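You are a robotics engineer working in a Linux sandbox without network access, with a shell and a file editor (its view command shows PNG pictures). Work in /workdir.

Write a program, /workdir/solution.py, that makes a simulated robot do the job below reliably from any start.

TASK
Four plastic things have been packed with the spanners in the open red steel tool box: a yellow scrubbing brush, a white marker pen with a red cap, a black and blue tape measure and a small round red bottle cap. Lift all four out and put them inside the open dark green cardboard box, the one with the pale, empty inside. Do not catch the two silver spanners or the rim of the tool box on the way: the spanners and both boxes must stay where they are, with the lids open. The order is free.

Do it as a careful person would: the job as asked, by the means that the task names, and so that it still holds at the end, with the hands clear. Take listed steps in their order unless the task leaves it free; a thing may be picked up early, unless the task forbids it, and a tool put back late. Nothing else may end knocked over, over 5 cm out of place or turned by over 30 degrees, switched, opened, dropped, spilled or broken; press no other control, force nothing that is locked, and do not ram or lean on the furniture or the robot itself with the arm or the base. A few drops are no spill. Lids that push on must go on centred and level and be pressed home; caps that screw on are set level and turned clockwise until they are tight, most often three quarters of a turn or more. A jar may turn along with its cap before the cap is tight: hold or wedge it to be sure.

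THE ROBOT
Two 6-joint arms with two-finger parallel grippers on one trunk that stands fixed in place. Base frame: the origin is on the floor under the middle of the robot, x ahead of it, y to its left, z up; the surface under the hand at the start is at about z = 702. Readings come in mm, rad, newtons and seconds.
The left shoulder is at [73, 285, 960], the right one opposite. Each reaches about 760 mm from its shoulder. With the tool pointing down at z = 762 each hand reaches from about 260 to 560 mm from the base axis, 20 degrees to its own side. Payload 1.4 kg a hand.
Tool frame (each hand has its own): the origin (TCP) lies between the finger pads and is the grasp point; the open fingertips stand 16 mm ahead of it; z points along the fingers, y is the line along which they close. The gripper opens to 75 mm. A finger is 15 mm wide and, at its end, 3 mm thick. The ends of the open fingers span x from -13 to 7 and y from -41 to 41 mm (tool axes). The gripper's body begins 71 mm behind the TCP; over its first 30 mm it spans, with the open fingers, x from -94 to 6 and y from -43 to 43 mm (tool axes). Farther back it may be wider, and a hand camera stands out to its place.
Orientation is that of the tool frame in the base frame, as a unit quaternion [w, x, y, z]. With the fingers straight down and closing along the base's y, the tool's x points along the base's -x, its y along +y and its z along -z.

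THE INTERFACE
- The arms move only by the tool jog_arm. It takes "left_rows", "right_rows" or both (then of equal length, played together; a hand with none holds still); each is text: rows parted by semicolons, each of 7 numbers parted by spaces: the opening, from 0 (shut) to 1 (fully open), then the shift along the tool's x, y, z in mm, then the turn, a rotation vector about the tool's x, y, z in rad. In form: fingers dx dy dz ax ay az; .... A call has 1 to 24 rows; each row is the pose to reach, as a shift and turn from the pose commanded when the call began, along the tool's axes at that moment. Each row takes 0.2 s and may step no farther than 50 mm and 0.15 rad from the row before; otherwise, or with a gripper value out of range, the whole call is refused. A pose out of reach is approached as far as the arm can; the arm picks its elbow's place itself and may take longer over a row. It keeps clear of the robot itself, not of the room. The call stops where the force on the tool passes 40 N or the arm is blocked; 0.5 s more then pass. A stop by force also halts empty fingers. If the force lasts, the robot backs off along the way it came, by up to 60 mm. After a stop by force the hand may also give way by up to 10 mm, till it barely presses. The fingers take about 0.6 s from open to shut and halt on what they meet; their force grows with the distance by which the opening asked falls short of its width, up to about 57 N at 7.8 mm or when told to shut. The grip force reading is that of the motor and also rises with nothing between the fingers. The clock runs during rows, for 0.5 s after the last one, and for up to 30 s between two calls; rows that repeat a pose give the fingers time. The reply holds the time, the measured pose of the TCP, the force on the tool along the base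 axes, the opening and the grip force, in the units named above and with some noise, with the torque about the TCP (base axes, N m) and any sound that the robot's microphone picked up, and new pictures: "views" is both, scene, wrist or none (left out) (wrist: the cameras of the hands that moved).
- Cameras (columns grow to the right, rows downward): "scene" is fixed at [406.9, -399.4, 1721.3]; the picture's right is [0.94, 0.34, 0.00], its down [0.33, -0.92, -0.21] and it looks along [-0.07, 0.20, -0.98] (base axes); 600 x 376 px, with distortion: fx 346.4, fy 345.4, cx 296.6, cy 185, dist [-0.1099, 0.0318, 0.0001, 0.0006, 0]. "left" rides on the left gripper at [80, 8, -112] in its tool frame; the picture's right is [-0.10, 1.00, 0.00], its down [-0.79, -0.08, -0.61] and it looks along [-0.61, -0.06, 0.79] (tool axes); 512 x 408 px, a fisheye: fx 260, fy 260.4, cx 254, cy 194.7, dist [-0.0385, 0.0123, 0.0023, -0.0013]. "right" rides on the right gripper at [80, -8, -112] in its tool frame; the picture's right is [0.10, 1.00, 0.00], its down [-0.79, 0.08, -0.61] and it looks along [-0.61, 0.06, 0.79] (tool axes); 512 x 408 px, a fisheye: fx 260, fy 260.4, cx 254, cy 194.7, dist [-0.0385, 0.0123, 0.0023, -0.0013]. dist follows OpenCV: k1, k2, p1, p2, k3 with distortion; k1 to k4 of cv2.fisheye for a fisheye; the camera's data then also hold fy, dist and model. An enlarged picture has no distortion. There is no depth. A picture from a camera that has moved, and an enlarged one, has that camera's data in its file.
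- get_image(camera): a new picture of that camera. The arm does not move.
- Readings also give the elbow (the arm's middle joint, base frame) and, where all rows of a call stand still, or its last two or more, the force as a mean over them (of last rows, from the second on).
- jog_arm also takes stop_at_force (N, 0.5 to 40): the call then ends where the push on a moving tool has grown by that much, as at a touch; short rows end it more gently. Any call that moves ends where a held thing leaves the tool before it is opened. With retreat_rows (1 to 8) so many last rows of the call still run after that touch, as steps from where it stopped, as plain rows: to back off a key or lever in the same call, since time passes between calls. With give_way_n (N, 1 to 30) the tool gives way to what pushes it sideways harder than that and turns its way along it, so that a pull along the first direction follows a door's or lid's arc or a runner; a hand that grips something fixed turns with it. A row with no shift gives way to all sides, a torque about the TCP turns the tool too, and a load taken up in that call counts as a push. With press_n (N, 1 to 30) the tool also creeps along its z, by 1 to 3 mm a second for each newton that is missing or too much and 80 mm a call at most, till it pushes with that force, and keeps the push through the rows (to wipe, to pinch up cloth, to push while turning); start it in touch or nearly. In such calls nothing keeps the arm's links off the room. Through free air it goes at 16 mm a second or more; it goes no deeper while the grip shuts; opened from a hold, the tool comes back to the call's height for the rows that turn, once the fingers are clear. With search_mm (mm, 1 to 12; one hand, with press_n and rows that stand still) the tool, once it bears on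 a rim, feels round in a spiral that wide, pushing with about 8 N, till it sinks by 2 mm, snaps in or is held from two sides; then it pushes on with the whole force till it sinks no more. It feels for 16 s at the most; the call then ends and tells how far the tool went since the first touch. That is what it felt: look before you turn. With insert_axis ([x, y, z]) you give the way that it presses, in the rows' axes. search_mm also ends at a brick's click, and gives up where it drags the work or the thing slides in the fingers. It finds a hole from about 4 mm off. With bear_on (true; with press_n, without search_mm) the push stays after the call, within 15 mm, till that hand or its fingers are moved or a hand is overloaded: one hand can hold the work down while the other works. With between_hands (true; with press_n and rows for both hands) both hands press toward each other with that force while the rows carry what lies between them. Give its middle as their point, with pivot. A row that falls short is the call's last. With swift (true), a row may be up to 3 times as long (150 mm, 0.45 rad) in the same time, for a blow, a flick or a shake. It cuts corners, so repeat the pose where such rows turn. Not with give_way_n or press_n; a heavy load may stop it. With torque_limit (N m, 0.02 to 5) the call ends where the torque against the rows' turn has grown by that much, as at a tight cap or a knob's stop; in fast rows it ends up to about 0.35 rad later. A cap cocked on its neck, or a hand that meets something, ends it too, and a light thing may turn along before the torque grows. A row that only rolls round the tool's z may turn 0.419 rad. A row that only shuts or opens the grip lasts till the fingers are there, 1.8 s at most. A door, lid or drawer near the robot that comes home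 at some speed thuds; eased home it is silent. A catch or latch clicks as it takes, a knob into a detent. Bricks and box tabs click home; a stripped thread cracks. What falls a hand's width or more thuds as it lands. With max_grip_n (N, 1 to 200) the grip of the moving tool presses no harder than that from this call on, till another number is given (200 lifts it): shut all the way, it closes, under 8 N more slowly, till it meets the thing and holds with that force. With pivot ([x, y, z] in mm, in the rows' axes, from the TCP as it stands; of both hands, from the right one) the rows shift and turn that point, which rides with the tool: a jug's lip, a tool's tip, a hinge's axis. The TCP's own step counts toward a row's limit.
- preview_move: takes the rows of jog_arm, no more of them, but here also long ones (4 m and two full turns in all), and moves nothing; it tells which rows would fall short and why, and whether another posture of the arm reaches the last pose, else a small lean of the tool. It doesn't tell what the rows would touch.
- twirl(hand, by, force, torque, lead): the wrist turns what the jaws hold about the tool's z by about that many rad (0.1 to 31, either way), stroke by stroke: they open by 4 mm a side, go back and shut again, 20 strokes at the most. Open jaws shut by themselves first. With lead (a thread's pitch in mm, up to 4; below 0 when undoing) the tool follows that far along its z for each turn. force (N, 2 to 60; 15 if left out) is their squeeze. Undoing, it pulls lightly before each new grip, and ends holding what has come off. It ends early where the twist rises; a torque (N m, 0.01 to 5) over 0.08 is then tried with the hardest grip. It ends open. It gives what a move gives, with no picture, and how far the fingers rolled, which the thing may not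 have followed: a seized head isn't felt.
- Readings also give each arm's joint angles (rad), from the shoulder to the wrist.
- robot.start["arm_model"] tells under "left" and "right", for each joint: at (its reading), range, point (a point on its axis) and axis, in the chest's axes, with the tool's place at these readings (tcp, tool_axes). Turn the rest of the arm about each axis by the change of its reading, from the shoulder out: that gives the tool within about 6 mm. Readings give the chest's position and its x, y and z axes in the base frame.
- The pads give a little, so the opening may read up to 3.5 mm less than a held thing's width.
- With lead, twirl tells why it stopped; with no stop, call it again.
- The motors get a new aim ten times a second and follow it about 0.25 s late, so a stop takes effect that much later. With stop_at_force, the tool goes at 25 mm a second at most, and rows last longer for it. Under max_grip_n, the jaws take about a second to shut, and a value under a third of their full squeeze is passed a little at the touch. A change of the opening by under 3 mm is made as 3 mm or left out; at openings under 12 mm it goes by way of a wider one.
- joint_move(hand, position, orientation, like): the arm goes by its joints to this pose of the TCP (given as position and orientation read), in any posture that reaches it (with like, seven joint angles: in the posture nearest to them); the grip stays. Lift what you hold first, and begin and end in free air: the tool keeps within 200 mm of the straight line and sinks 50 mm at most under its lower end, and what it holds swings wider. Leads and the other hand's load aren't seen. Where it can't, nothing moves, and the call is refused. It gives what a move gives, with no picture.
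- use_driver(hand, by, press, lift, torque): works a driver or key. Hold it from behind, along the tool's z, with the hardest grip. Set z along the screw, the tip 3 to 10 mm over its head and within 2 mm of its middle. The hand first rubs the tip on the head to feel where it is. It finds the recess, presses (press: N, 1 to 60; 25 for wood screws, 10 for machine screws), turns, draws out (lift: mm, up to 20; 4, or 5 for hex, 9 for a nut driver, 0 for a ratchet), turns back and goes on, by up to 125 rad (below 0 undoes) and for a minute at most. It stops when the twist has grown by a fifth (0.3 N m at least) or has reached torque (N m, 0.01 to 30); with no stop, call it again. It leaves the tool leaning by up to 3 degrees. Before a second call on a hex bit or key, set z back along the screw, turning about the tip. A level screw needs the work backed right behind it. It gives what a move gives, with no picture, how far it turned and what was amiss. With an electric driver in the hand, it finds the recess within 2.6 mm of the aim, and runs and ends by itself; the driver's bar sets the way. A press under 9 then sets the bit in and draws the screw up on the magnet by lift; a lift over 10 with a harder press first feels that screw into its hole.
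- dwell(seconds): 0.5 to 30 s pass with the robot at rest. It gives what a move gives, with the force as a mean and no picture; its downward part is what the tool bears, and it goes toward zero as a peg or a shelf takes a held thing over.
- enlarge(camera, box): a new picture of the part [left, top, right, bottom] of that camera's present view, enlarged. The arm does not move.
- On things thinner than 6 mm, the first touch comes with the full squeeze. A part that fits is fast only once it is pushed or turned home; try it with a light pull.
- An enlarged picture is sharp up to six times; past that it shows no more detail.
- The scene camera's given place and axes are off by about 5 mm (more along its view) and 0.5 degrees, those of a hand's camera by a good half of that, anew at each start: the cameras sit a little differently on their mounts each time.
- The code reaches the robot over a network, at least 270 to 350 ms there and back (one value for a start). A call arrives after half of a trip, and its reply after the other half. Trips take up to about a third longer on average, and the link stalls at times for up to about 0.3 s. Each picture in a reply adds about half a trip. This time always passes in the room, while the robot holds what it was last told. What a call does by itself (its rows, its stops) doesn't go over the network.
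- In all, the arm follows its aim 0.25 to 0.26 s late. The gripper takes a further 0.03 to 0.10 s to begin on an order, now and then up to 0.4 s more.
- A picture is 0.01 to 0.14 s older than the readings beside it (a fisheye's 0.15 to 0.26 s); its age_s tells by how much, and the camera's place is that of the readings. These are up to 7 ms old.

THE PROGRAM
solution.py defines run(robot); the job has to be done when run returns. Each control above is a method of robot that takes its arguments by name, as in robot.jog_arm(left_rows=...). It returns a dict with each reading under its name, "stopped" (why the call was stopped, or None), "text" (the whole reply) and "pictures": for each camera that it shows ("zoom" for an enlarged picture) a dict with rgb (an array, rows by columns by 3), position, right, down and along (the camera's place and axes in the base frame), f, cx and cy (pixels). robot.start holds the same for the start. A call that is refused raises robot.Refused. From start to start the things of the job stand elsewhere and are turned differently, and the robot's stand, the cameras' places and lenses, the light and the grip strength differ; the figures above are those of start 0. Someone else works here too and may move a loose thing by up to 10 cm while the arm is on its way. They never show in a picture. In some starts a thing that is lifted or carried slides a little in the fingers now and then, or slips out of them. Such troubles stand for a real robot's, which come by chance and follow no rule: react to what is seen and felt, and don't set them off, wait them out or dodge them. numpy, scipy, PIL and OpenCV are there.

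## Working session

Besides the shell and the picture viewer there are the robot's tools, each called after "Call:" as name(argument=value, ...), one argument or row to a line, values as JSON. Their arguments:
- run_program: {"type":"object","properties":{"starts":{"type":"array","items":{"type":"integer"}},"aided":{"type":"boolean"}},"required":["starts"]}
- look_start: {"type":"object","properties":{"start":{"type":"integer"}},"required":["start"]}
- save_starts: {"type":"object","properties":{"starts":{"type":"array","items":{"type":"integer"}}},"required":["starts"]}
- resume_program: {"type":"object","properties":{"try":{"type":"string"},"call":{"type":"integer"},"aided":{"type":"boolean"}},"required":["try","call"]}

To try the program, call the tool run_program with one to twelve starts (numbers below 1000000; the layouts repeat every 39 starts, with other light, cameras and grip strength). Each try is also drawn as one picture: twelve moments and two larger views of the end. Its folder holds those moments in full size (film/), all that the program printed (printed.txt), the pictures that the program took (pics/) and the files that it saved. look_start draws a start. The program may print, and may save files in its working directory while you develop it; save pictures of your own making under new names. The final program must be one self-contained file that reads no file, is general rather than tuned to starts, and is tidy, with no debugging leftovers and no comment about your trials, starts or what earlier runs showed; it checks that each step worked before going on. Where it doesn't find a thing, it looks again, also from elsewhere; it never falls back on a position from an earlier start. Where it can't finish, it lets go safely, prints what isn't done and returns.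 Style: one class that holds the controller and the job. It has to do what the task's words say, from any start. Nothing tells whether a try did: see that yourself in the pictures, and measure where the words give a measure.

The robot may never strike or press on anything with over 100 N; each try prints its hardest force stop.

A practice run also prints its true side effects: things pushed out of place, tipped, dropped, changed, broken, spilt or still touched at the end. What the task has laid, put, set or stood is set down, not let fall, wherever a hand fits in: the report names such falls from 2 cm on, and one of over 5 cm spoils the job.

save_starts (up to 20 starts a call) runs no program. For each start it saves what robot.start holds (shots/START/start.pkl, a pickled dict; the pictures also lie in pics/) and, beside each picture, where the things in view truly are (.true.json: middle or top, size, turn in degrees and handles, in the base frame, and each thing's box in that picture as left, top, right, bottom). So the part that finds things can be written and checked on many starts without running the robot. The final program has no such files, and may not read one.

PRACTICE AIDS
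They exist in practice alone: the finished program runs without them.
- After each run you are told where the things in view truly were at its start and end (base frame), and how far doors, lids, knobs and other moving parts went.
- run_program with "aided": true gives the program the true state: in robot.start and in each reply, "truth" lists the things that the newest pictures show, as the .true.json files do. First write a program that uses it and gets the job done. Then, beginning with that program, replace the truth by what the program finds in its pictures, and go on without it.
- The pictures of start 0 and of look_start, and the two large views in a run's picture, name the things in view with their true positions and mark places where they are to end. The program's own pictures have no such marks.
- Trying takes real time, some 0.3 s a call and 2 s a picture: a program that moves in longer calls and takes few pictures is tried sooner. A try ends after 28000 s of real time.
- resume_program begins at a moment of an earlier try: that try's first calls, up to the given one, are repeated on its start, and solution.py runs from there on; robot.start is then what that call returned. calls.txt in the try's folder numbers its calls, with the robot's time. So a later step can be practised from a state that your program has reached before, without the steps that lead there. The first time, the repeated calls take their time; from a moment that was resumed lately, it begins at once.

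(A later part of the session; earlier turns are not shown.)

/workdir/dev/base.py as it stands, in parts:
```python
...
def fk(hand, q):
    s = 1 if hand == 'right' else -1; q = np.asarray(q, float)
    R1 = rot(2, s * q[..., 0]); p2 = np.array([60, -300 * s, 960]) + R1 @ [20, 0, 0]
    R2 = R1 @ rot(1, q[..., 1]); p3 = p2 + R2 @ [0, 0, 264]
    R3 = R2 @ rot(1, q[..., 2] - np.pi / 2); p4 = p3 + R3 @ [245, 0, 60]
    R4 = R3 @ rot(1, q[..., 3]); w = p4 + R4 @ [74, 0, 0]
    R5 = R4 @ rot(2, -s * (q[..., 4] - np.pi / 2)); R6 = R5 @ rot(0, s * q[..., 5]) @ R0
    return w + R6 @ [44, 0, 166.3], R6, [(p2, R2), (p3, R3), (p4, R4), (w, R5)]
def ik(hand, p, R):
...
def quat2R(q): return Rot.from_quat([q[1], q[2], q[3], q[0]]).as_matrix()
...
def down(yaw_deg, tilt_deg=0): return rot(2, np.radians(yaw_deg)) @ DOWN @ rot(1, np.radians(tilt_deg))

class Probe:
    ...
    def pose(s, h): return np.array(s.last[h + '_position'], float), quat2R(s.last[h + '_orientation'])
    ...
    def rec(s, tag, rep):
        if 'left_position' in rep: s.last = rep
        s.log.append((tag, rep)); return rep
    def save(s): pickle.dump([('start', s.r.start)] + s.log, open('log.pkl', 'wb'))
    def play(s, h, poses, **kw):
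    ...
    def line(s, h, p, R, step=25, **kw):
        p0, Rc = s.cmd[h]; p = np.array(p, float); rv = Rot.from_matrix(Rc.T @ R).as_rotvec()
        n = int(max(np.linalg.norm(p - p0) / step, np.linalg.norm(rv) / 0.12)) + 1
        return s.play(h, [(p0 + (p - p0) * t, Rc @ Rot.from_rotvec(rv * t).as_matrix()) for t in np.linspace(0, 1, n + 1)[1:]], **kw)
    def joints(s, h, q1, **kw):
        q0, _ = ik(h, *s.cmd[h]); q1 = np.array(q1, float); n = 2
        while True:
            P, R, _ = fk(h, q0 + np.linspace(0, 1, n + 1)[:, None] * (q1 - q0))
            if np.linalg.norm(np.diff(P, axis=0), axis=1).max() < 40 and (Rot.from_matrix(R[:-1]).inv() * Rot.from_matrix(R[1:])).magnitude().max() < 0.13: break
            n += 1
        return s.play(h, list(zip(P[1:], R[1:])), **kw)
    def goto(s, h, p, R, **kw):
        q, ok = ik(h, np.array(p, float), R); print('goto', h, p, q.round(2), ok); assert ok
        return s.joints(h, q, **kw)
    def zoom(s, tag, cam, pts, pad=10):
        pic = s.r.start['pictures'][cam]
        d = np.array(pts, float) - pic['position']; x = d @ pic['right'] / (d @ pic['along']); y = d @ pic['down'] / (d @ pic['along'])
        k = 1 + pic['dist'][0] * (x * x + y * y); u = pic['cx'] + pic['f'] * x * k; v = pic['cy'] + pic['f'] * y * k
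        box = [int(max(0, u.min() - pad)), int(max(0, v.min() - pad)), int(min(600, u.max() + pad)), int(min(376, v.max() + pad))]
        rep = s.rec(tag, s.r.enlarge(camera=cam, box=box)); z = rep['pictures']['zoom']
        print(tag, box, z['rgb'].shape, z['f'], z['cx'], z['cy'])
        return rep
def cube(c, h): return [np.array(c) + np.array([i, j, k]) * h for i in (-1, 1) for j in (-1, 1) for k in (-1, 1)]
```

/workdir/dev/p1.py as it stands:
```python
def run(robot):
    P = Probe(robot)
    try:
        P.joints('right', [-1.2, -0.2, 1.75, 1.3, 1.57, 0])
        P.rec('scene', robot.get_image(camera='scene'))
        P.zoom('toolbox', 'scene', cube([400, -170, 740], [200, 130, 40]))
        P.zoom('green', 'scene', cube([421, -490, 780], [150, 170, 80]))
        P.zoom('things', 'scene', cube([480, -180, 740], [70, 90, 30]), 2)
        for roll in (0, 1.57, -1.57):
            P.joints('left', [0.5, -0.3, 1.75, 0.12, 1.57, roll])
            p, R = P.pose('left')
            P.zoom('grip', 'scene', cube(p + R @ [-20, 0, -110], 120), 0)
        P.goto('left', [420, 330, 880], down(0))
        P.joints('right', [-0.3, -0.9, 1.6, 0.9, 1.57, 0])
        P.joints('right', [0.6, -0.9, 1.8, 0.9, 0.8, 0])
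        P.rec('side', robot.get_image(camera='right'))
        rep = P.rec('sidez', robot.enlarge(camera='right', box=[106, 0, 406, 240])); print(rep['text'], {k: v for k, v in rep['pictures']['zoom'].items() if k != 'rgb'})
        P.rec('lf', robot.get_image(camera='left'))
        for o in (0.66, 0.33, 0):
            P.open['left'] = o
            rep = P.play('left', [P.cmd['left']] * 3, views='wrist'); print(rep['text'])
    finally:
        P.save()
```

```bash
cd /workdir; python3 - <<'E'
import sys; sys.path.insert(0,'dev')
from base import *
z=np.array([0.1,0.85,-0.5]);z/=np.linalg.norm(z);x=np.array([0,0,-1.]);x-=z*(x@z);x/=np.linalg.norm(x)
R=np.c_[x,np.cross(z,x),z]
print(ik('right',np.array([300,-60,1130.]),R), ik('left',np.array([380,330,990.]),down(0)))
E
python3 - <<'E'
s=open('/workdir/dev/p1.py').read()
s=s.replace("P.goto('left', [420, 330, 880], down(0))","P.goto('left', [380, 330, 990], down(0))")
s=s.replace("""        P.joints('right', [0.6, -0.9, 1.8, 0.9, 0.8, 0])
""","""        z=np.array([0.1,0.85,-0.5]);z/=np.linalg.norm(z);x=np.array([0,0,-1.]);x-=z*(x@z);x/=np.linalg.norm(x)
        P.goto('right', [300,-60,1130.], np.c_[x,np.cross(z,x),z])
""").replace("box=[106, 0, 406, 240]","box=[86, 0, 426, 270]")
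open('/workdir/dev/p1.py','w').write(s)
E
cat dev/base.py dev/p1.py > solution.py
```

```text
(array([ 0.48650187, -0.20255945,  1.66412597,  0.90902802,  0.78005958,
       -0.6316503 ]), np.True_) (array([-0.08223173,  0.36447277,  1.35262986,  1.42449002,  1.57079633,
       -0.08223173]), np.True_)
```

Call:
run_program(
  starts=[3],
  aided=true,
)

```text
start 3: the program ran to its end; ended at 41 s after 22 calls; force stops 0; side effects: none; picture: runs/003_start3/film.png
truly, at the start (base frame, mm): scrubbing brush middle [510.0, -187.0, 747.0], turned -90.0 degrees; green brake pad box middle [421.0, -413.0, 737.0], turned -180.0 degrees; marker pen middle [390.0, -190.0, 714.0], turned -90.0 degrees; tape measure middle [279.0, -150.0, 738.0], turned -90.0 degrees; lid middle [280.0, -240.0, 716.0], turned -90.0 degrees; spanner middle [455.0, -153.0, 709.0], turned -90.0 degrees; spanner middle [340.0, -180.0, 708.0], turned -90.0 degrees; left tool box latch middle [260.0, -299.0, 764.0], turned to 0.0 degrees (shut 0.0, open 60.0); tool box lid middle [400.0, -4.0, 896.0], turned to 100.0 degrees (shut 0.0, open 100.0); red tool box middle [400.0, -170.0, 740.0], turned 0.0 degrees; green brake pad box lid middle [420.0, -574.0, 840.0], turned to 150.0 degrees (shut 0.0, open 150.0); fuel bottle cap middle [600.0, -350.0, 886.0], turned -90.0 degrees; right tool box latch middle [540.0, -299.0, 764.0], turned to 0.0 degrees (shut 0.0, open 60.0); spark plugs carton middle [565.0, 225.0, 729.0], turned -99.0 degrees; fuel bottle middle [600.0, -350.0, 797.0], turned -90.0 degrees; crimper anvil middle [518.0, 644.0, 819.0], slid to -0.0 (shut 0.0, open 11.0)
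truly, at the end (base frame, mm): scrubbing brush middle [510.0, -187.0, 747.0], turned -90.0 degrees; green brake pad box middle [421.0, -413.0, 737.0], turned -180.0 degrees; marker pen middle [390.0, -190.0, 714.0], turned -90.0 degrees; tape measure middle [279.0, -150.0, 738.0], turned -90.0 degrees; lid middle [280.0, -240.0, 716.0], turned -90.0 degrees; spanner middle [455.0, -153.0, 709.0], turned -90.0 degrees; spanner middle [340.0, -180.0, 708.0], turned -90.0 degrees; spark plugs carton middle [565.0, 225.0, 729.0], turned -99.0 degrees; tool box lid middle [400.0, -4.0, 896.0], turned to 100.0 degrees (shut 0.0, open 100.0); crimper anvil middle [518.0, 644.0, 819.0], slid to -0.0 (shut 0.0, open 11.0); crimper jaws middle [483.0, 639.0, 728.0], turned to -0.0 degrees (shut 0.0, open 6.0); rubber mallet middle [394.0, 603.0, 732.0], turned -126.0 degrees; left tool box latch middle [260.0, -299.0, 764.0], turned to 0.0 degrees (shut 0.0, open 60.0)
truly, parts that move: left tool box latch turns from 0 (shut) to 60 (open) degrees: 0 at the start, 0 to 0 on the way, 0 at the end; tool box lid turns from 0 (shut) to 100 (open) degrees: 100 at the start, 100 to 100 on the way, 100 at the end; green brake pad box lid turns from 0 (shut) to 150 (open) degrees: 150 at the start, 150 to 150 on the way, 150 at the end; right tool box latch turns from 0 (shut) to 60 (open) degrees: 0 at the start, 0 to 0 on the way, 0 at the end; crimper anvil slides from 0 (shut) to 11 (open) mm: -0 at the start, -0 to -0 on the way, -0 at the end; crimper jaws turns from 0 (shut) to 6 (open) degrees: -0 at the start, -0 to -0 on the way, -0 at the end
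: [-0.079, 0.36, 0.0, 1.354, 1.421, 1.573, -0.086]
left_elbow: [173.1, 309.1, 1206.7]
right_position: [105.4, -362.9, 1182.5]
right_orientation: [0.465, 0.616, 0.619, -0.145]
right_wrist_force: [-0.3, -1.2, 1.7]
right_mean force: [-0.34, -0.53, 1.66]
right_wrist_torque: [-0.02, -0.01, 0.05]
right_opening: 75.1
right_grip_force: 0.1
right_joint angles: [-0.88, -0.979, 0.0, 1.588, 1.524, 1.747, 0.59]
right_elbow: [-67.0, -146.8, 1107.1]
left joints allow a turn about the tool's z of: [1.92, -2.269]
chest position: [0.0, 0.0, 960.0]
chest axes: [[1.0, 0.0, 0.0], [0.0, 1.0, 0.0], [0.0, 0.0, 1.0]]
jog left 3 t 38.8 err [ 1.  -0.5  1.1] [ 0.2 -0.3 -0.2] F [-4.1, -0.5, -2.1] None
time_s: 38.8
left_position: [381.0, 329.5, 991.1]
left_orientation: [0.003, 0.002, 1.0, 0.002]
left_wrist_force: [-4.1, -0.5, -2.1]
left_mean force: [-4.74, -0.91, -2.21]
left_wrist_torque: [0.01, -0.03, -0.02]
left_opening: 25.0
left_grip_force: 0.0
left_joint angles: [-0.079, 0.363, 0.0, 1.349, 1.424, 1.574, -0.082]
left_elbow: [174.1, 309.0, 1207.0]
right_position: [105.3, -362.9, 1182.4]
right_orientation: [0.465, 0.616, 0.619, -0.145]
right_wrist_force: [-0.4, 0.0, 1.6]
right_mean force: [-0.41, -0.16, 1.54]
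right_wrist_torque: [-0.06, -0.04, 0.05]
right_opening: 75.1
right_grip_force: 0.2
right_joint angles: [-0.88, -0.979, 0.0, 1.588, 1.524, 1.747, 0.59]
right_elbow: [-67.0, -146.8, 1107.1]
left joints allow a turn about the tool's z of: [1.92, -2.269]
chest position: [0.0, 0.0, 960.0]
chest axes: [[1.0, 0.0, 0.0], [0.0, 1.0, 0.0], [0.0, 0.0, 1.0]]
jog left 3 t 40.7 err [ 0.8 -0.8  1.2] [ 0.2 -0.2 -0.3] F [-3.7, -0.2, -2.4] None
time_s: 40.7
left_position: [380.8, 329.2, 991.2]
left_orientation: [0.002, 0.003, 1.0, 0.002]
left_wrist_force: [-3.7, -0.2, -2.4]
left_mean force: [-3.45, -0.53, -1.7]
left_wrist_torque: [-0.01, -0.02, -0.02]
left_opening: 0.0
left_grip_force: 45.9
left_joint angles: [-0.079, 0.363, 0.0, 1.349, 1.426, 1.574, -0.084]
left_elbow: [174.1, 309.0, 1207.0]
right_position: [105.3, -362.9, 1182.4]
right_orientation: [0.465, 0.616, 0.619, -0.145]
right_wrist_force: [0.5, -1.1, 2.0]
right_mean force: [-0.17, -0.45, 1.69]
right_wrist_torque: [-0.08, -0.03, 0.06]
right_opening: 75.1
right_grip_force: 0.0
right_joint angles: [-0.88, -0.979, 0.0, 1.588, 1.524, 1.747, 0.59]
right_elbow: [-67.0, -146.8, 1107.1]
left joints allow a turn about the tool's z of: [1.92, -2.269]
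chest position: [0.0, 0.0, 960.0]
chest axes: [[1.0, 0.0, 0.0], [0.0, 1.0, 0.0], [0.0, 0.0, 1.0]]
```

```bash
cd /workdir; ls runs/003_start3 runs/003_start3/pics; grep -v "^left_\|^right_\|^chest" runs/003_start3/printed.txt | cut -c1-260; cat runs/003_start3/calls.txt | cut -c1-150 | head -8
```

```text
runs/003_start3:
calls.txt
film
film.png
log.pkl
pics
printed.txt
solution.py

runs/003_start3/pics:
000_left.json
000_left.png
000_right.json
000_right.png
000_scene.json
000_scene.png
002_scene.json
002_scene.png
003_zoom.json
003_zoom.png
004_zoom.json
004_zoom.png
005_zoom.json
005_zoom.png
008_zoom.json
008_zoom.png
010_zoom.json
010_zoom.png
014_zoom.json
014_zoom.png
021_right.json
021_right.png
022_zoom.json
022_zoom.png
023_left.json
023_left.png
024_left.json
024_left.png
025_left.json
025_left.png
027_left.json
027_left.png
jog right 10 t 2.8 err [ 1.3  2.7 -4.3] [1.1 0.4 0.2] F [-0.4, 1.8, -3.6] None
toolbox [260, 85, 375, 252] (377, 600, 3) 852.9 252.7 225.8
green [358, 89, 519, 228] (377, 600, 3) 994.9 -80.8 260.4
things [286, 112, 356, 168] (377, 600, 3) 2546.7 136.7 489.6
jog left 13 t 8.7 err [ 4.2  0.1 -3.9] [0.  0.5 0.1] F [3.0, 0.6, 1.7] None
grip [0, 96, 207, 301] (377, 600, 3) 655.2 572.7 163.2
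jog left 13 t 12.8 err [ 3.4 -1.  -3.9] [ 0.4  0.2 -0.2] F [1.6, -0.1, 0.0] None
grip [0, 101, 216, 319] (377, 600, 3) 615.2 537.7 144.5
jog left 24 t 19.2 err [ 1.  -0.8 -3.1] [ 0.2  0.4 -0.2] F [1.1, -1.3, 1.6] None
jog left 1 t 20.2 err [ 1.3 -0.5 -3.2] [-0.1  0.7 -0.3] F [-0.6, -1.2, -3.7] None
grip [0, 84, 191, 299] (377, 600, 3) 624.4 545.8 176.7
goto left [380, 330, 990] [-0.08  0.36  1.35  1.42  1.57 -0.08] True
jog left 20 t 25.8 err [ 0.5 -0.7  0.8] [ 0.2 -0.3 -0.3] F [-4.6, -1.0, -1.4] None
jog right 12 t 29.1 err [ 2.5 -1.6 -1.8] [ 0.8  0.6 -0.4] F [0.3, 0.5, 4.0] None
goto right [300, -60, 1130.0] [ 0.49 -0.2   1.66  0.91  0.78 -0.63] True
jog right 24 t 32.1 err [  62.9 -197.7   95.6] [-34.8   7.1 102.6] F [-0.7, -0.3, 1.3] None
jog right 15 t 33.2 err [-194.6 -302.9   52.6] [  32.3    8.  -156.8] F [-1.1, -0.7, 2.1] None
0.92 times; it has an f, cx and cy of its own {'position': array([  70.4, -229.4, 1177.7]), 'right': array([0.9131, 0.2578, 0.3159]), 'down': array([-0.3226, -0.0171,  0.9464]), 'along': array([ 0.2494, -0.9661,  0.0675]), 'f': 239.2, 'cx': 251.1, 'cy': 359.9,
jog left 3 t 36.7 err [ 0.5 -0.8  1.1] [ 0.2 -0.5 -0.3] F [-3.7, -0.2, -2.2] None
time_s: 36.7
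left joints allow a turn about the tool's z of: [1.92, -2.269]
jog left 3 t 38.8 err [ 1.  -0.5  1.1] [ 0.2 -0.3 -0.2] F [-4.1, -0.5, -2.1] None
time_s: 38.8
left joints allow a turn about the tool's z of: [1.92, -2.269]
jog left 3 t 40.7 err [ 0.8 -0.8  1.2] [ 0.2 -0.2 -0.3] F [-3.7, -0.2, -2.4] None
time_s: 40.7
left joints allow a turn about the tool's z of: [1.92, -2.269]
1 2.8 s jog_arm
2 3.2 s get_image
3 3.8 s enlarge
4 4.4 s enlarge
5 4.9 s enlarge
6 8.7 s jog_arm
7 9.1 s enlarge
8 12.8 s jog_arm
```

```bash
cd /workdir; cat > dev/mont.py <<'E'
import sys,cv2,numpy as np
def mont(ims,out,cols=2,scale=1):
    ims=[cv2.imread(i) if isinstance(i,str) else i for i in ims]
    ims=[cv2.resize(i,None,fx=scale,fy=scale,interpolation=cv2.INTER_CUBIC if scale>1 else cv2.INTER_AREA) for i in ims]
    h=max(i.shape[0] for i in ims);w=max(i.shape[1] for i in ims)
    rows=(len(ims)+cols-1)//cols
    M=np.zeros((h*rows,w*cols,3),np.uint8)
    for k,i in enumerate(ims): M[k//cols*h:k//cols*h+i.shape[0],k%cols*w:k%cols*w+i.shape[1]]=i
    cv2.imwrite(out,M)
if __name__=='__main__': mont(sys.argv[4:],sys.argv[1],int(sys.argv[2]),float(sys.argv[3]))
E
p=runs/003_start3/pics; python3 dev/mont.py v/a.png 3 1 $p/003_zoom.png $p/004_zoom.png $p/005_zoom.png $p/008_zoom.png $p/010_zoom.png $p/014_zoom.png; python3 dev/mont.py v/b.png 2 1.4 $p/023_left.png $p/024_left.png $p/025_left.png $p/027_left.png; cat $p/003_zoom.json
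```

```text
{"position": [348.8, -152.4, 1824.5], "right": [0.0, -0.9993, -0.038], "down": [-1.0, 0.0002, -0.0062], "along": [0.0062, 0.038, -0.9993], "f": 852.9, "cx": 252.7, "cy": 225.8, "age_s": 0.071}
```

View /workdir/v/a.png

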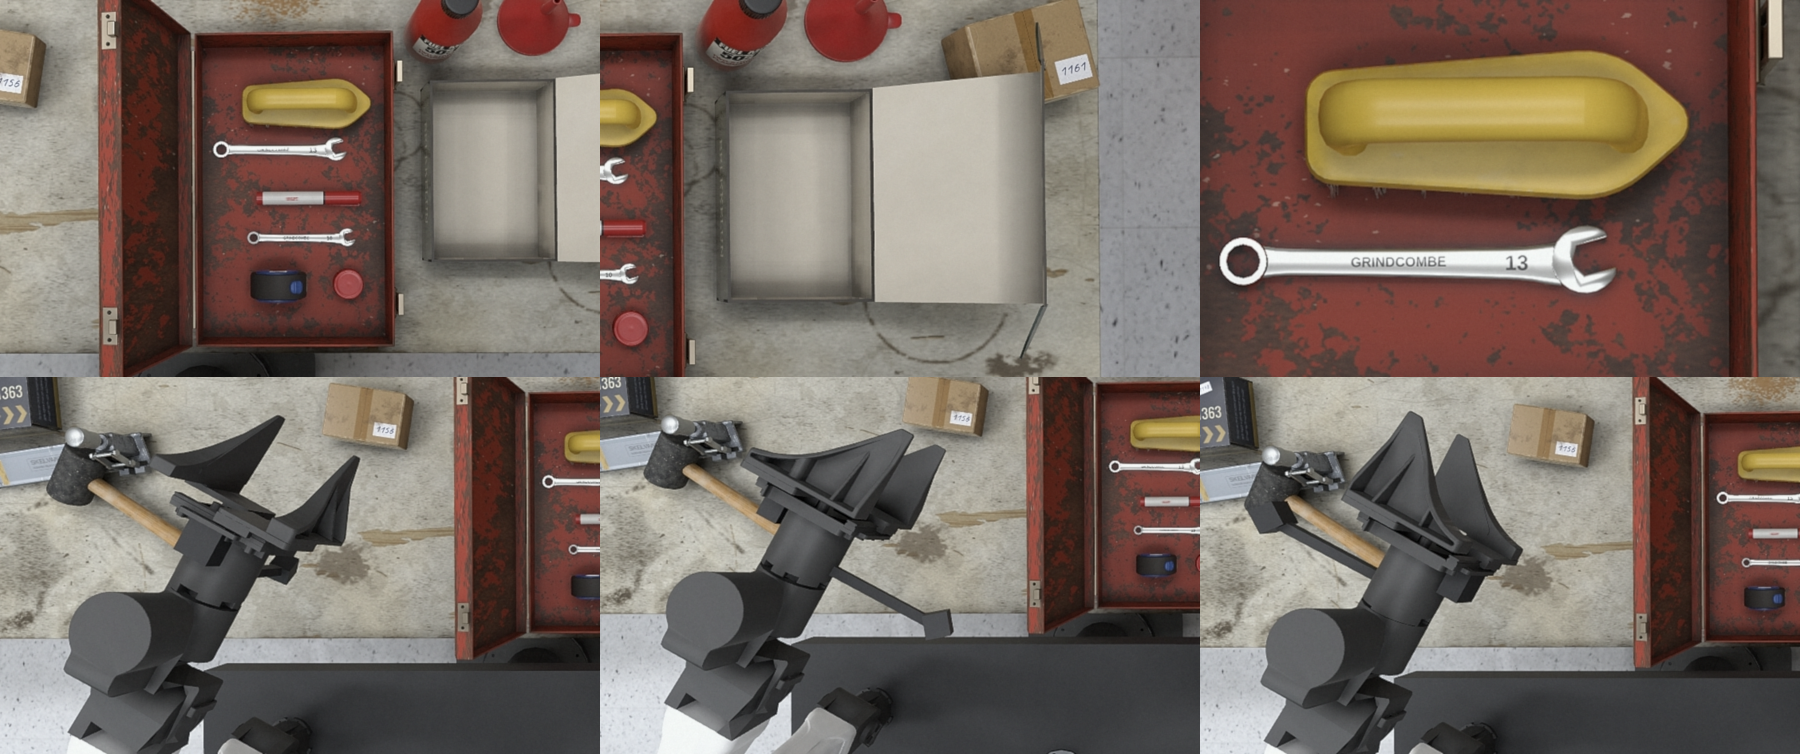

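View /workdir/v/b.png

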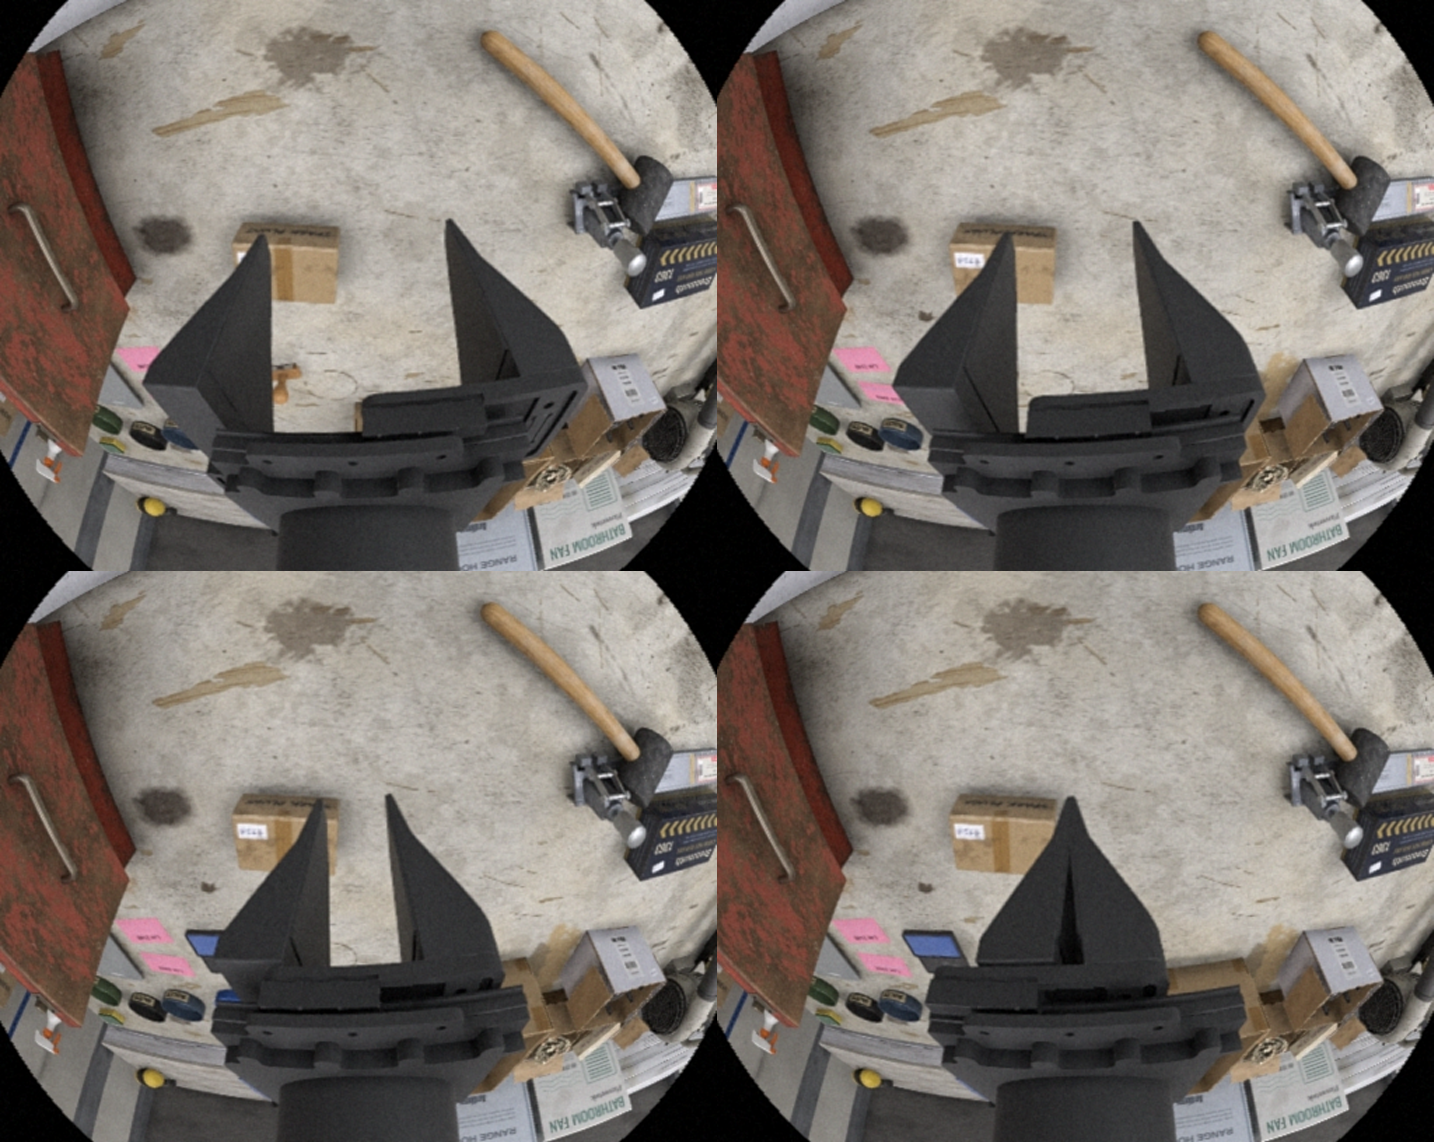

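```bash
cd /workdir; cat > dev/p2.py <<'E'
def run(robot):
    P = Probe(robot)
    def shot(tag, h):
        rep = P.rec(tag, robot.get_image(camera=h))
    def at(h, p, R, tag):
        P.goto(h, p, R)
        rep = P.play(h, [P.cmd[h]] * 2, views='wrist'); P.log[-1] = (tag, rep)
    try:
        P.joints('left', [-0.9, -0.1, 1.75, 1.3, 1.57, 0])
        P.joints('right', [-1.2, -0.2, 1.75, 1.3, 1.57, 0])
        P.rec('scene', robot.get_image(camera='scene'))
        P.zoom('toolbox', 'scene', cube([400, -170, 740], [200, 130, 40]))
        P.zoom('green', 'scene', cube([421, -450, 780], [200, 170, 80]))
        for roll in (0, 1.57):
            P.joints('right', [0.42, -0.35, 1.85, 0.07, 1.57, roll])
            p, R = P.pose('right')
            P.zoom('grip', 'scene', cube(p + R @ [-20, 0, -110], [140, 100, 10]), 0)
        P.goto('right', [380, -400, 960], down(0))
        at('right', [420, -413, 900], down(0), 'g0')
        at('right', [420, -413, 820], down(0), 'g1')
        P.goto('right', [380, -300, 940], down(0))
        at('right', [390, -200, 900], down(90), 't0')
        at('right', [390, -200, 830], down(90), 't1')
        at('right', [390, -200, 780], down(90), 't2')
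        P.goto('right', [390, -200, 850], down(90))
        at('right', [510, -190, 860], down(90), 't3')
        at('right', [280, -170, 850], down(90), 't4')
        at('right', [280, -240, 800], down(90), 't5')
        P.goto('right', [300, -240, 900], down(90))
        at('right', [300, -240, 880], down(0), 't6')
        at('right', [390, -220, 830], down(-80), 't7')
        P.goto('right', [380, -300, 940], down(0))
        # side view of the right arm from the left hand
        z=np.array([0.3,-0.85,-0.45]);z/=np.linalg.norm(z);x=np.array([0,0,-1.]);x-=z*(x@z);x/=np.linalg.norm(x)
        P.joints('left', [-0.3, 0.1, 1.4, 0.3, 1.57, 0])
        P.goto('left', [400,150,1130.], np.c_[x,np.cross(z,x),z])
        P.rec('side', robot.get_image(camera='left'))
        P.rec('sidez', robot.enlarge(camera='left', box=[136, 30, 376, 200]))
    finally:
        P.save()
E
cat dev/base.py dev/p2.py > solution.py
python3 - <<'E'
import sys; sys.path.insert(0,'dev')
from base import *
print(fk('right',[0.42, -0.35, 1.85, 0.07, 1.57, 0])[0])
z=np.array([0.3,-0.85,-0.45]);z/=np.linalg.norm(z);x=np.array([0,0,-1.]);x-=z*(x@z);x/=np.linalg.norm(x)
print(ik('left',np.array([400,150,1130.]),np.c_[x,np.cross(z,x),z]))
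for p,y in [([390,-200,900],90),([280,-170,850],90),([510,-190,860],90),([390,-220,830],-80),([280,-240,800],90),([380,-400,960],0)]: print(ik('right',np.array(p,float),down(y)))
E
```

```text
[ 434.26857207 -132.71689657 1241.36608101]
(array([ 0.09474618, -0.03675269,  1.53991261,  0.93838266,  0.62366936,
       -0.76688099]), np.True_)
(array([ 0.41145624,  0.37399711,  1.69945246,  1.06814309,  1.57079633,
       -1.15934008]), np.True_)
(array([ 0.66917307,  0.16862396,  2.18359159,  0.78937711,  1.57079633,
       -0.90162326]), np.True_)
(array([ 0.32972911,  0.88767954,  1.02790434,  1.22600878,  1.57079633,
       -1.24106722]), np.True_)
(array([0.1081781 , 0.40784211, 1.95407325, 0.77967729, 1.57079633,
       1.5044415 ]), np.True_)
(array([ 0.44159236,  0.17609256,  2.42734464,  0.53815546,  1.57079633,
       -1.12920396]), np.True_)
(array([-0.26811078,  0.41008301,  1.40806469,  1.32344495,  1.57079633,
       -0.26811078]), np.True_)
```

Call:
run_program(
  starts=[3],
  aided=true,
)

```text
start 3: the program ran to its end; ended at 74 s after 38 calls; force stops 0; side effects: none; picture: runs/004_start3/film.png
truly, at the start (base frame, mm): scrubbing brush middle [510.0, -187.0, 747.0], turned -90.0 degrees; green brake pad box middle [421.0, -413.0, 737.0], turned -180.0 degrees; marker pen middle [390.0, -190.0, 714.0], turned -90.0 degrees; tape measure middle [279.0, -150.0, 738.0], turned -90.0 degrees; lid middle [280.0, -240.0, 716.0], turned -90.0 degrees; spanner middle [455.0, -153.0, 709.0], turned -90.0 degrees; spanner middle [340.0, -180.0, 708.0], turned -90.0 degrees; left tool box latch middle [260.0, -299.0, 764.0], turned to 0.0 degrees (shut 0.0, open 60.0); tool box lid middle [400.0, -4.0, 896.0], turned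 to 100.0 degrees (shut 0.0, open 100.0); red tool box middle [400.0, -170.0, 740.0], turned 0.0 degrees; green brake pad box lid middle [420.0, -574.0, 840.0], turned to 150.0 degrees (shut 0.0, open 150.0); fuel bottle cap middle [600.0, -350.0, 886.0], turned -90.0 degrees; right tool box latch middle [540.0, -299.0, 764.0], turned to 0.0 degrees (shut 0.0, open 60.0); spark plugs carton middle [565.0, 225.0, 729.0], turned -99.0 degrees; fuel bottle middle [600.0, -350.0, 797.0], turned -90.0 degrees; crimper anvil middle [518.0, 644.0, 819.0], slid to -0.0 (shut 0.0, open 11.0)
truly, at the end (base frame, mm): scrubbing brush middle [510.0, -187.0, 747.0], turned -90.0 degrees; green brake pad box middle [421.0, -413.0, 737.0], turned -180.0 degrees; marker pen middle [390.0, -190.0, 714.0], turned -90.0 degrees; tape measure middle [279.0, -150.0, 738.0], turned -90.0 degrees; lid middle [280.0, -240.0, 716.0], turned -90.0 degrees; spanner middle [455.0, -153.0, 709.0], turned -90.0 degrees; spanner middle [340.0, -180.0, 708.0], turned -90.0 degrees; left tool box latch middle [260.0, -299.0, 764.0], turned to 0.0 degrees (shut 0.0, open 60.0); fuel bottle cap middle [600.0, -350.0, 886.0], turned -90.0 degrees; right tool box latch middle [540.0, -299.0, 764.0], turned to 0.0 degrees (shut 0.0, open 60.0); red tool box middle [400.0, -170.0, 740.0], turned 0.0 degrees; fuel bottle middle [600.0, -350.0, 797.0], turned -90.0 degrees; tool box lid middle [400.0, -4.0, 896.0], turned to 100.0 degrees (shut 0.0, open 100.0); green brake pad box lid middle [420.0, -574.0, 840.0], turned to 150.0 degrees (shut 0.0, open 150.0); funnel middle [620.0, -490.0, 752.0], turned -90.0 degrees; spark plugs carton middle [565.0, 225.0, 729.0], turned -99.0 degrees
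truly, parts that move: left tool box latch turns from 0 (shut) to 60 (open) degrees: 0 at the start, 0 to 0 on the way, 0 at the end; tool box lid turns from 0 (shut) to 100 (open) degrees: 100 at the start, 100 to 100 on the way, 100 at the end; green brake pad box lid turns from 0 (shut) to 150 (open) degrees: 150 at the start, 150 to 150 on the way, 150 at the end; right tool box latch turns from 0 (shut) to 60 (open) degrees: 0 at the start, 0 to 0 on the way, 0 at the end; crimper anvil slides from 0 (shut) to 11 (open) mm: -0 at the start, -0 to -0 on the way, -0 at the end; crimper jaws turns from 0 (shut) to 6 (open) degrees: -0 at the start, -0 to -0 on the way, -0 at the end; parts scale tare button slides from 0 (shut) to 2 (open) mm: -0 at the start, -0 to -0 on the way, -0 at the end
0.37  1.7   1.07  1.57 -1.16] True
jog right 13 t 32.7 err [ 0.9 -0.9  2.5] [ 0.3 -0.2 -0.8] F [1.2, -0.5, 1.9] None
jog right 2 t 34.0 err [ 0.8 -0.9  2.5] [ 0.3 -0.2 -0.8] F [1.3, 0.1, 1.7] None
goto right [390, -200, 830] [ 0.41  0.47  1.85  0.81  1.57 -1.16] True
jog right 2 t 35.4 err [1.3 1.6 6.4] [ 0.4 -0.7 -0.5] F [-2.9, -2.7, 1.4] None
jog right 2 t 36.7 err [1.1 1.5 6.3] [ 0.4 -0.6 -0.5] F [-1.3, -0.8, 1.9] None
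goto right [390, -200, 780] [ 0.41  0.58  1.92  0.64  1.57 -1.16] True
jog right 2 t 38.4 err [2.5 1.2 5.9] [ 0.4 -0.7 -0.5] F [0.4, 0.2, 1.4] None
jog right 2 t 39.6 err [2.4 1.2 5.9] [ 0.4 -0.7 -0.5] F [0.9, 0.5, 2.0] None
goto right [390, -200, 850] [ 0.41  0.44  1.82  0.89  1.57 -1.16] True
jog right 2 t 41.1 err [-3.2 -1.5 -4.7] [-0.2  0.5 -0.5] F [-0.4, -0.8, -2.3] None
goto right [510, -190, 860] [ 0.33  0.89  1.03  1.23  1.57 -1.24] True
jog right 4 t 42.8 err [-0.1  1.7  4. ] [ 0.2 -0.7 -0.3] F [-10.3, -3.0, -0.3] None
jog right 2 t 44.1 err [0.2 1.7 4.1] [ 0.3 -0.8 -0.3] F [-7.2, -1.8, -0.7] None
goto right [280, -170, 850] [ 0.67  0.17  2.18  0.79  1.57 -0.9 ] True
jog right 7 t 46.6 err [ 1.  -0.6 -0.4] [-0.2  0.5 -0. ] F [4.6, 3.6, -0.2] None
jog right 2 t 47.8 err [ 0.7 -0.7 -0.5] [-0.2  0.5 -0. ] F [2.7, 1.9, -1.4] None
goto right [280, -240, 800] [ 0.44  0.18  2.43  0.54  1.57 -1.13] True
jog right 3 t 49.5 err [4.9 4.2 1.6] [ 0.4 -0.4 -0.2] F [-0.9, 1.2, 2.2] None
jog right 2 t 50.8 err [4.7 4.1 1.6] [ 0.3 -0.3 -0.3] F [0.2, 1.3, 1.1] None
goto right [300, -240, 900] [ 0.41  0.01  2.14  0.99  1.57 -1.16] True
jog right 3 t 52.5 err [-4.2 -2.6 -2.7] [-0.2  0.6 -0.2] F [-0.7, 1.3, -2.1] None
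goto right [300, -240, 880] [0.21 0.15 2.07 0.92 1.57 0.21] True
jog right 13 t 56.0 err [-2.8  0.4  1.1] [-0.   0.3  0.3] F [-6.4, -0.4, -0.8] None
jog right 2 t 57.3 err [-2.3  0.4  0.7] [-0.   0.3  0.3] F [-2.6, 0.9, -0.6] None
goto right [390, -220, 830] [0.11 0.41 1.95 0.78 1.57 1.5 ] True
jog right 11 t 60.6 err [-3.2  0.7  1. ] [-0.   0.3  0.6] F [-4.9, -0.3, 0.1] None
jog right 2 t 61.9 err [-3.1  0.6  1.1] [-0.   0.3  0.6] F [-3.4, -0.1, 0.2] None
goto right [380, -300, 940] [ 0.    0.36  1.56  1.22  1.57 -0.  ] True
jog right 11 t 65.2 err [-1.   0.5 -3.2] [-0.   0.9 -0.3] F [-3.5, 0.5, -2.1] None
jog left 12 t 68.5 err [ 0.6 -1.4 -0.6] [-0.3  0.4  0.1] F [-6.9, -2.8, -5.3] None
goto left [400, 150, 1130.0] [ 0.09 -0.04  1.54  0.94  0.62 -0.77] True
jog left 14 t 72.2 err [ 3.1  1.4 -0.8] [0.3 0.2 0.6] F [4.3, -0.6, 2.3] None
```

```bash
cd /workdir; cat > dev/cam.py <<'E'
import numpy as np, cv2, pickle
def cam_axes(pic):
    R=np.array([pic['right'],pic['down'],pic['along']],float); U,_,V=np.linalg.svd(R); return U@V
def project(pic,P,R=None,pos=None):
    R=cam_axes(pic) if R is None else R; pos=np.array(pic['position']) if pos is None else pos
    c=(np.asarray(P,float)-pos)@R.T; x,y,z=c[...,0],c[...,1],c[...,2]; d=pic.get('dist')
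    if pic.get('model')=='fisheye':
        r=np.hypot(x,y)+1e-9; t=np.arctan2(r,z); t2=t*t; k=t*(1+t2*(d[0]+t2*(d[1]+t2*(d[2]+t2*d[3]))))/r; u,v=x*k,y*k
    else:
        u,v=x/z,y/z
        if d is not None:
            r2=u*u+v*v;k=1+r2*(d[0]+r2*(d[1]+r2*d[4]));u,v=u*k+2*d[2]*u*v+d[3]*(r2+2*u*u),v*k+d[2]*(r2+2*v*v)+2*d[3]*u*v
    return np.stack([pic['cx']+pic['f']*u,pic['cy']+pic.get('fy',pic['f'])*v],-1)
def ortho(pic,o,ex,ey,xr,yr,res=1.,R=None,pos=None):
    xs=np.arange(xr[0],xr[1],res);ys=np.arange(yr[0],yr[1],res)
    P=np.array(o)+xs[None,:,None]*np.array(ex)+ys[:,None,None]*np.array(ey)
    uv=project(pic,P,R,pos).astype(np.float32)
    return cv2.remap(pic['rgb'],uv[...,0],uv[...,1],cv2.INTER_CUBIC)
def load(run): return pickle.load(open(f'runs/{run}/log.pkl','rb'))
E
python3 - <<'E'
import sys; sys.path.insert(0,'dev')
from base import *; from cam import *; from mont import mont
L=load('004_start3'); ims=[]; last=None
for tag,rep in L:
    if 'right_position' in rep: last=rep
    if tag=='grip':
        p=np.array(last['right_position']);R=quat2R(last['right_orientation']);z=rep['pictures']['zoom']
        if not ims: o=p-44*R[:,0]; ey=R[:,1]
        else: o=p; ey=R[:,0]
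        res=0.4; im=ortho(z,o,R[:,2],ey,(-300,40),(-120,120),res)[:,:,::-1].copy()
        im=(255*(im/255.)**0.6).astype(np.uint8)
        for a in range(-300,40,20):
            x=int((a+300)/res); cv2.line(im,(x,0),(x,2000),(0,200,255) if a%100==0 else (200,160,0),1); cv2.putText(im,str(a),(x+2,12),0,0.4,(0,0,255))
        for a in range(-120,120,20):
            y=int((a+120)/res); cv2.line(im,(0,y),(2000,y),(0,200,255) if a%100==0 else (200,160,0),1); cv2.putText(im,str(a),(2,y-2),0,0.4,(0,0,255))
        ims.append(im); print(R.T.round(2), z['position']-p)
mont(ims,'v/a.png',2)
mont([rep['pictures']['right']['rgb'][:,:,::-1] for t,rep in L if t[0] in 'gt' and t[1:].isdigit()]+[rep['pictures']['zoom']['rgb'][:,:,::-1] for t,rep in L if t=='sidez'],'v/b.png',4)
E
```

```text
[[-0.01  0.   -1.  ]
 [-0.4   0.91  0.01]
 [ 0.91  0.4  -0.01]] [-85.2 -20.6 582.8]
[[-0.41  0.91 -0.  ]
 [-0.    0.    1.  ]
 [ 0.91  0.41 -0.  ]] [-68.7 -60.3 540. ]
```

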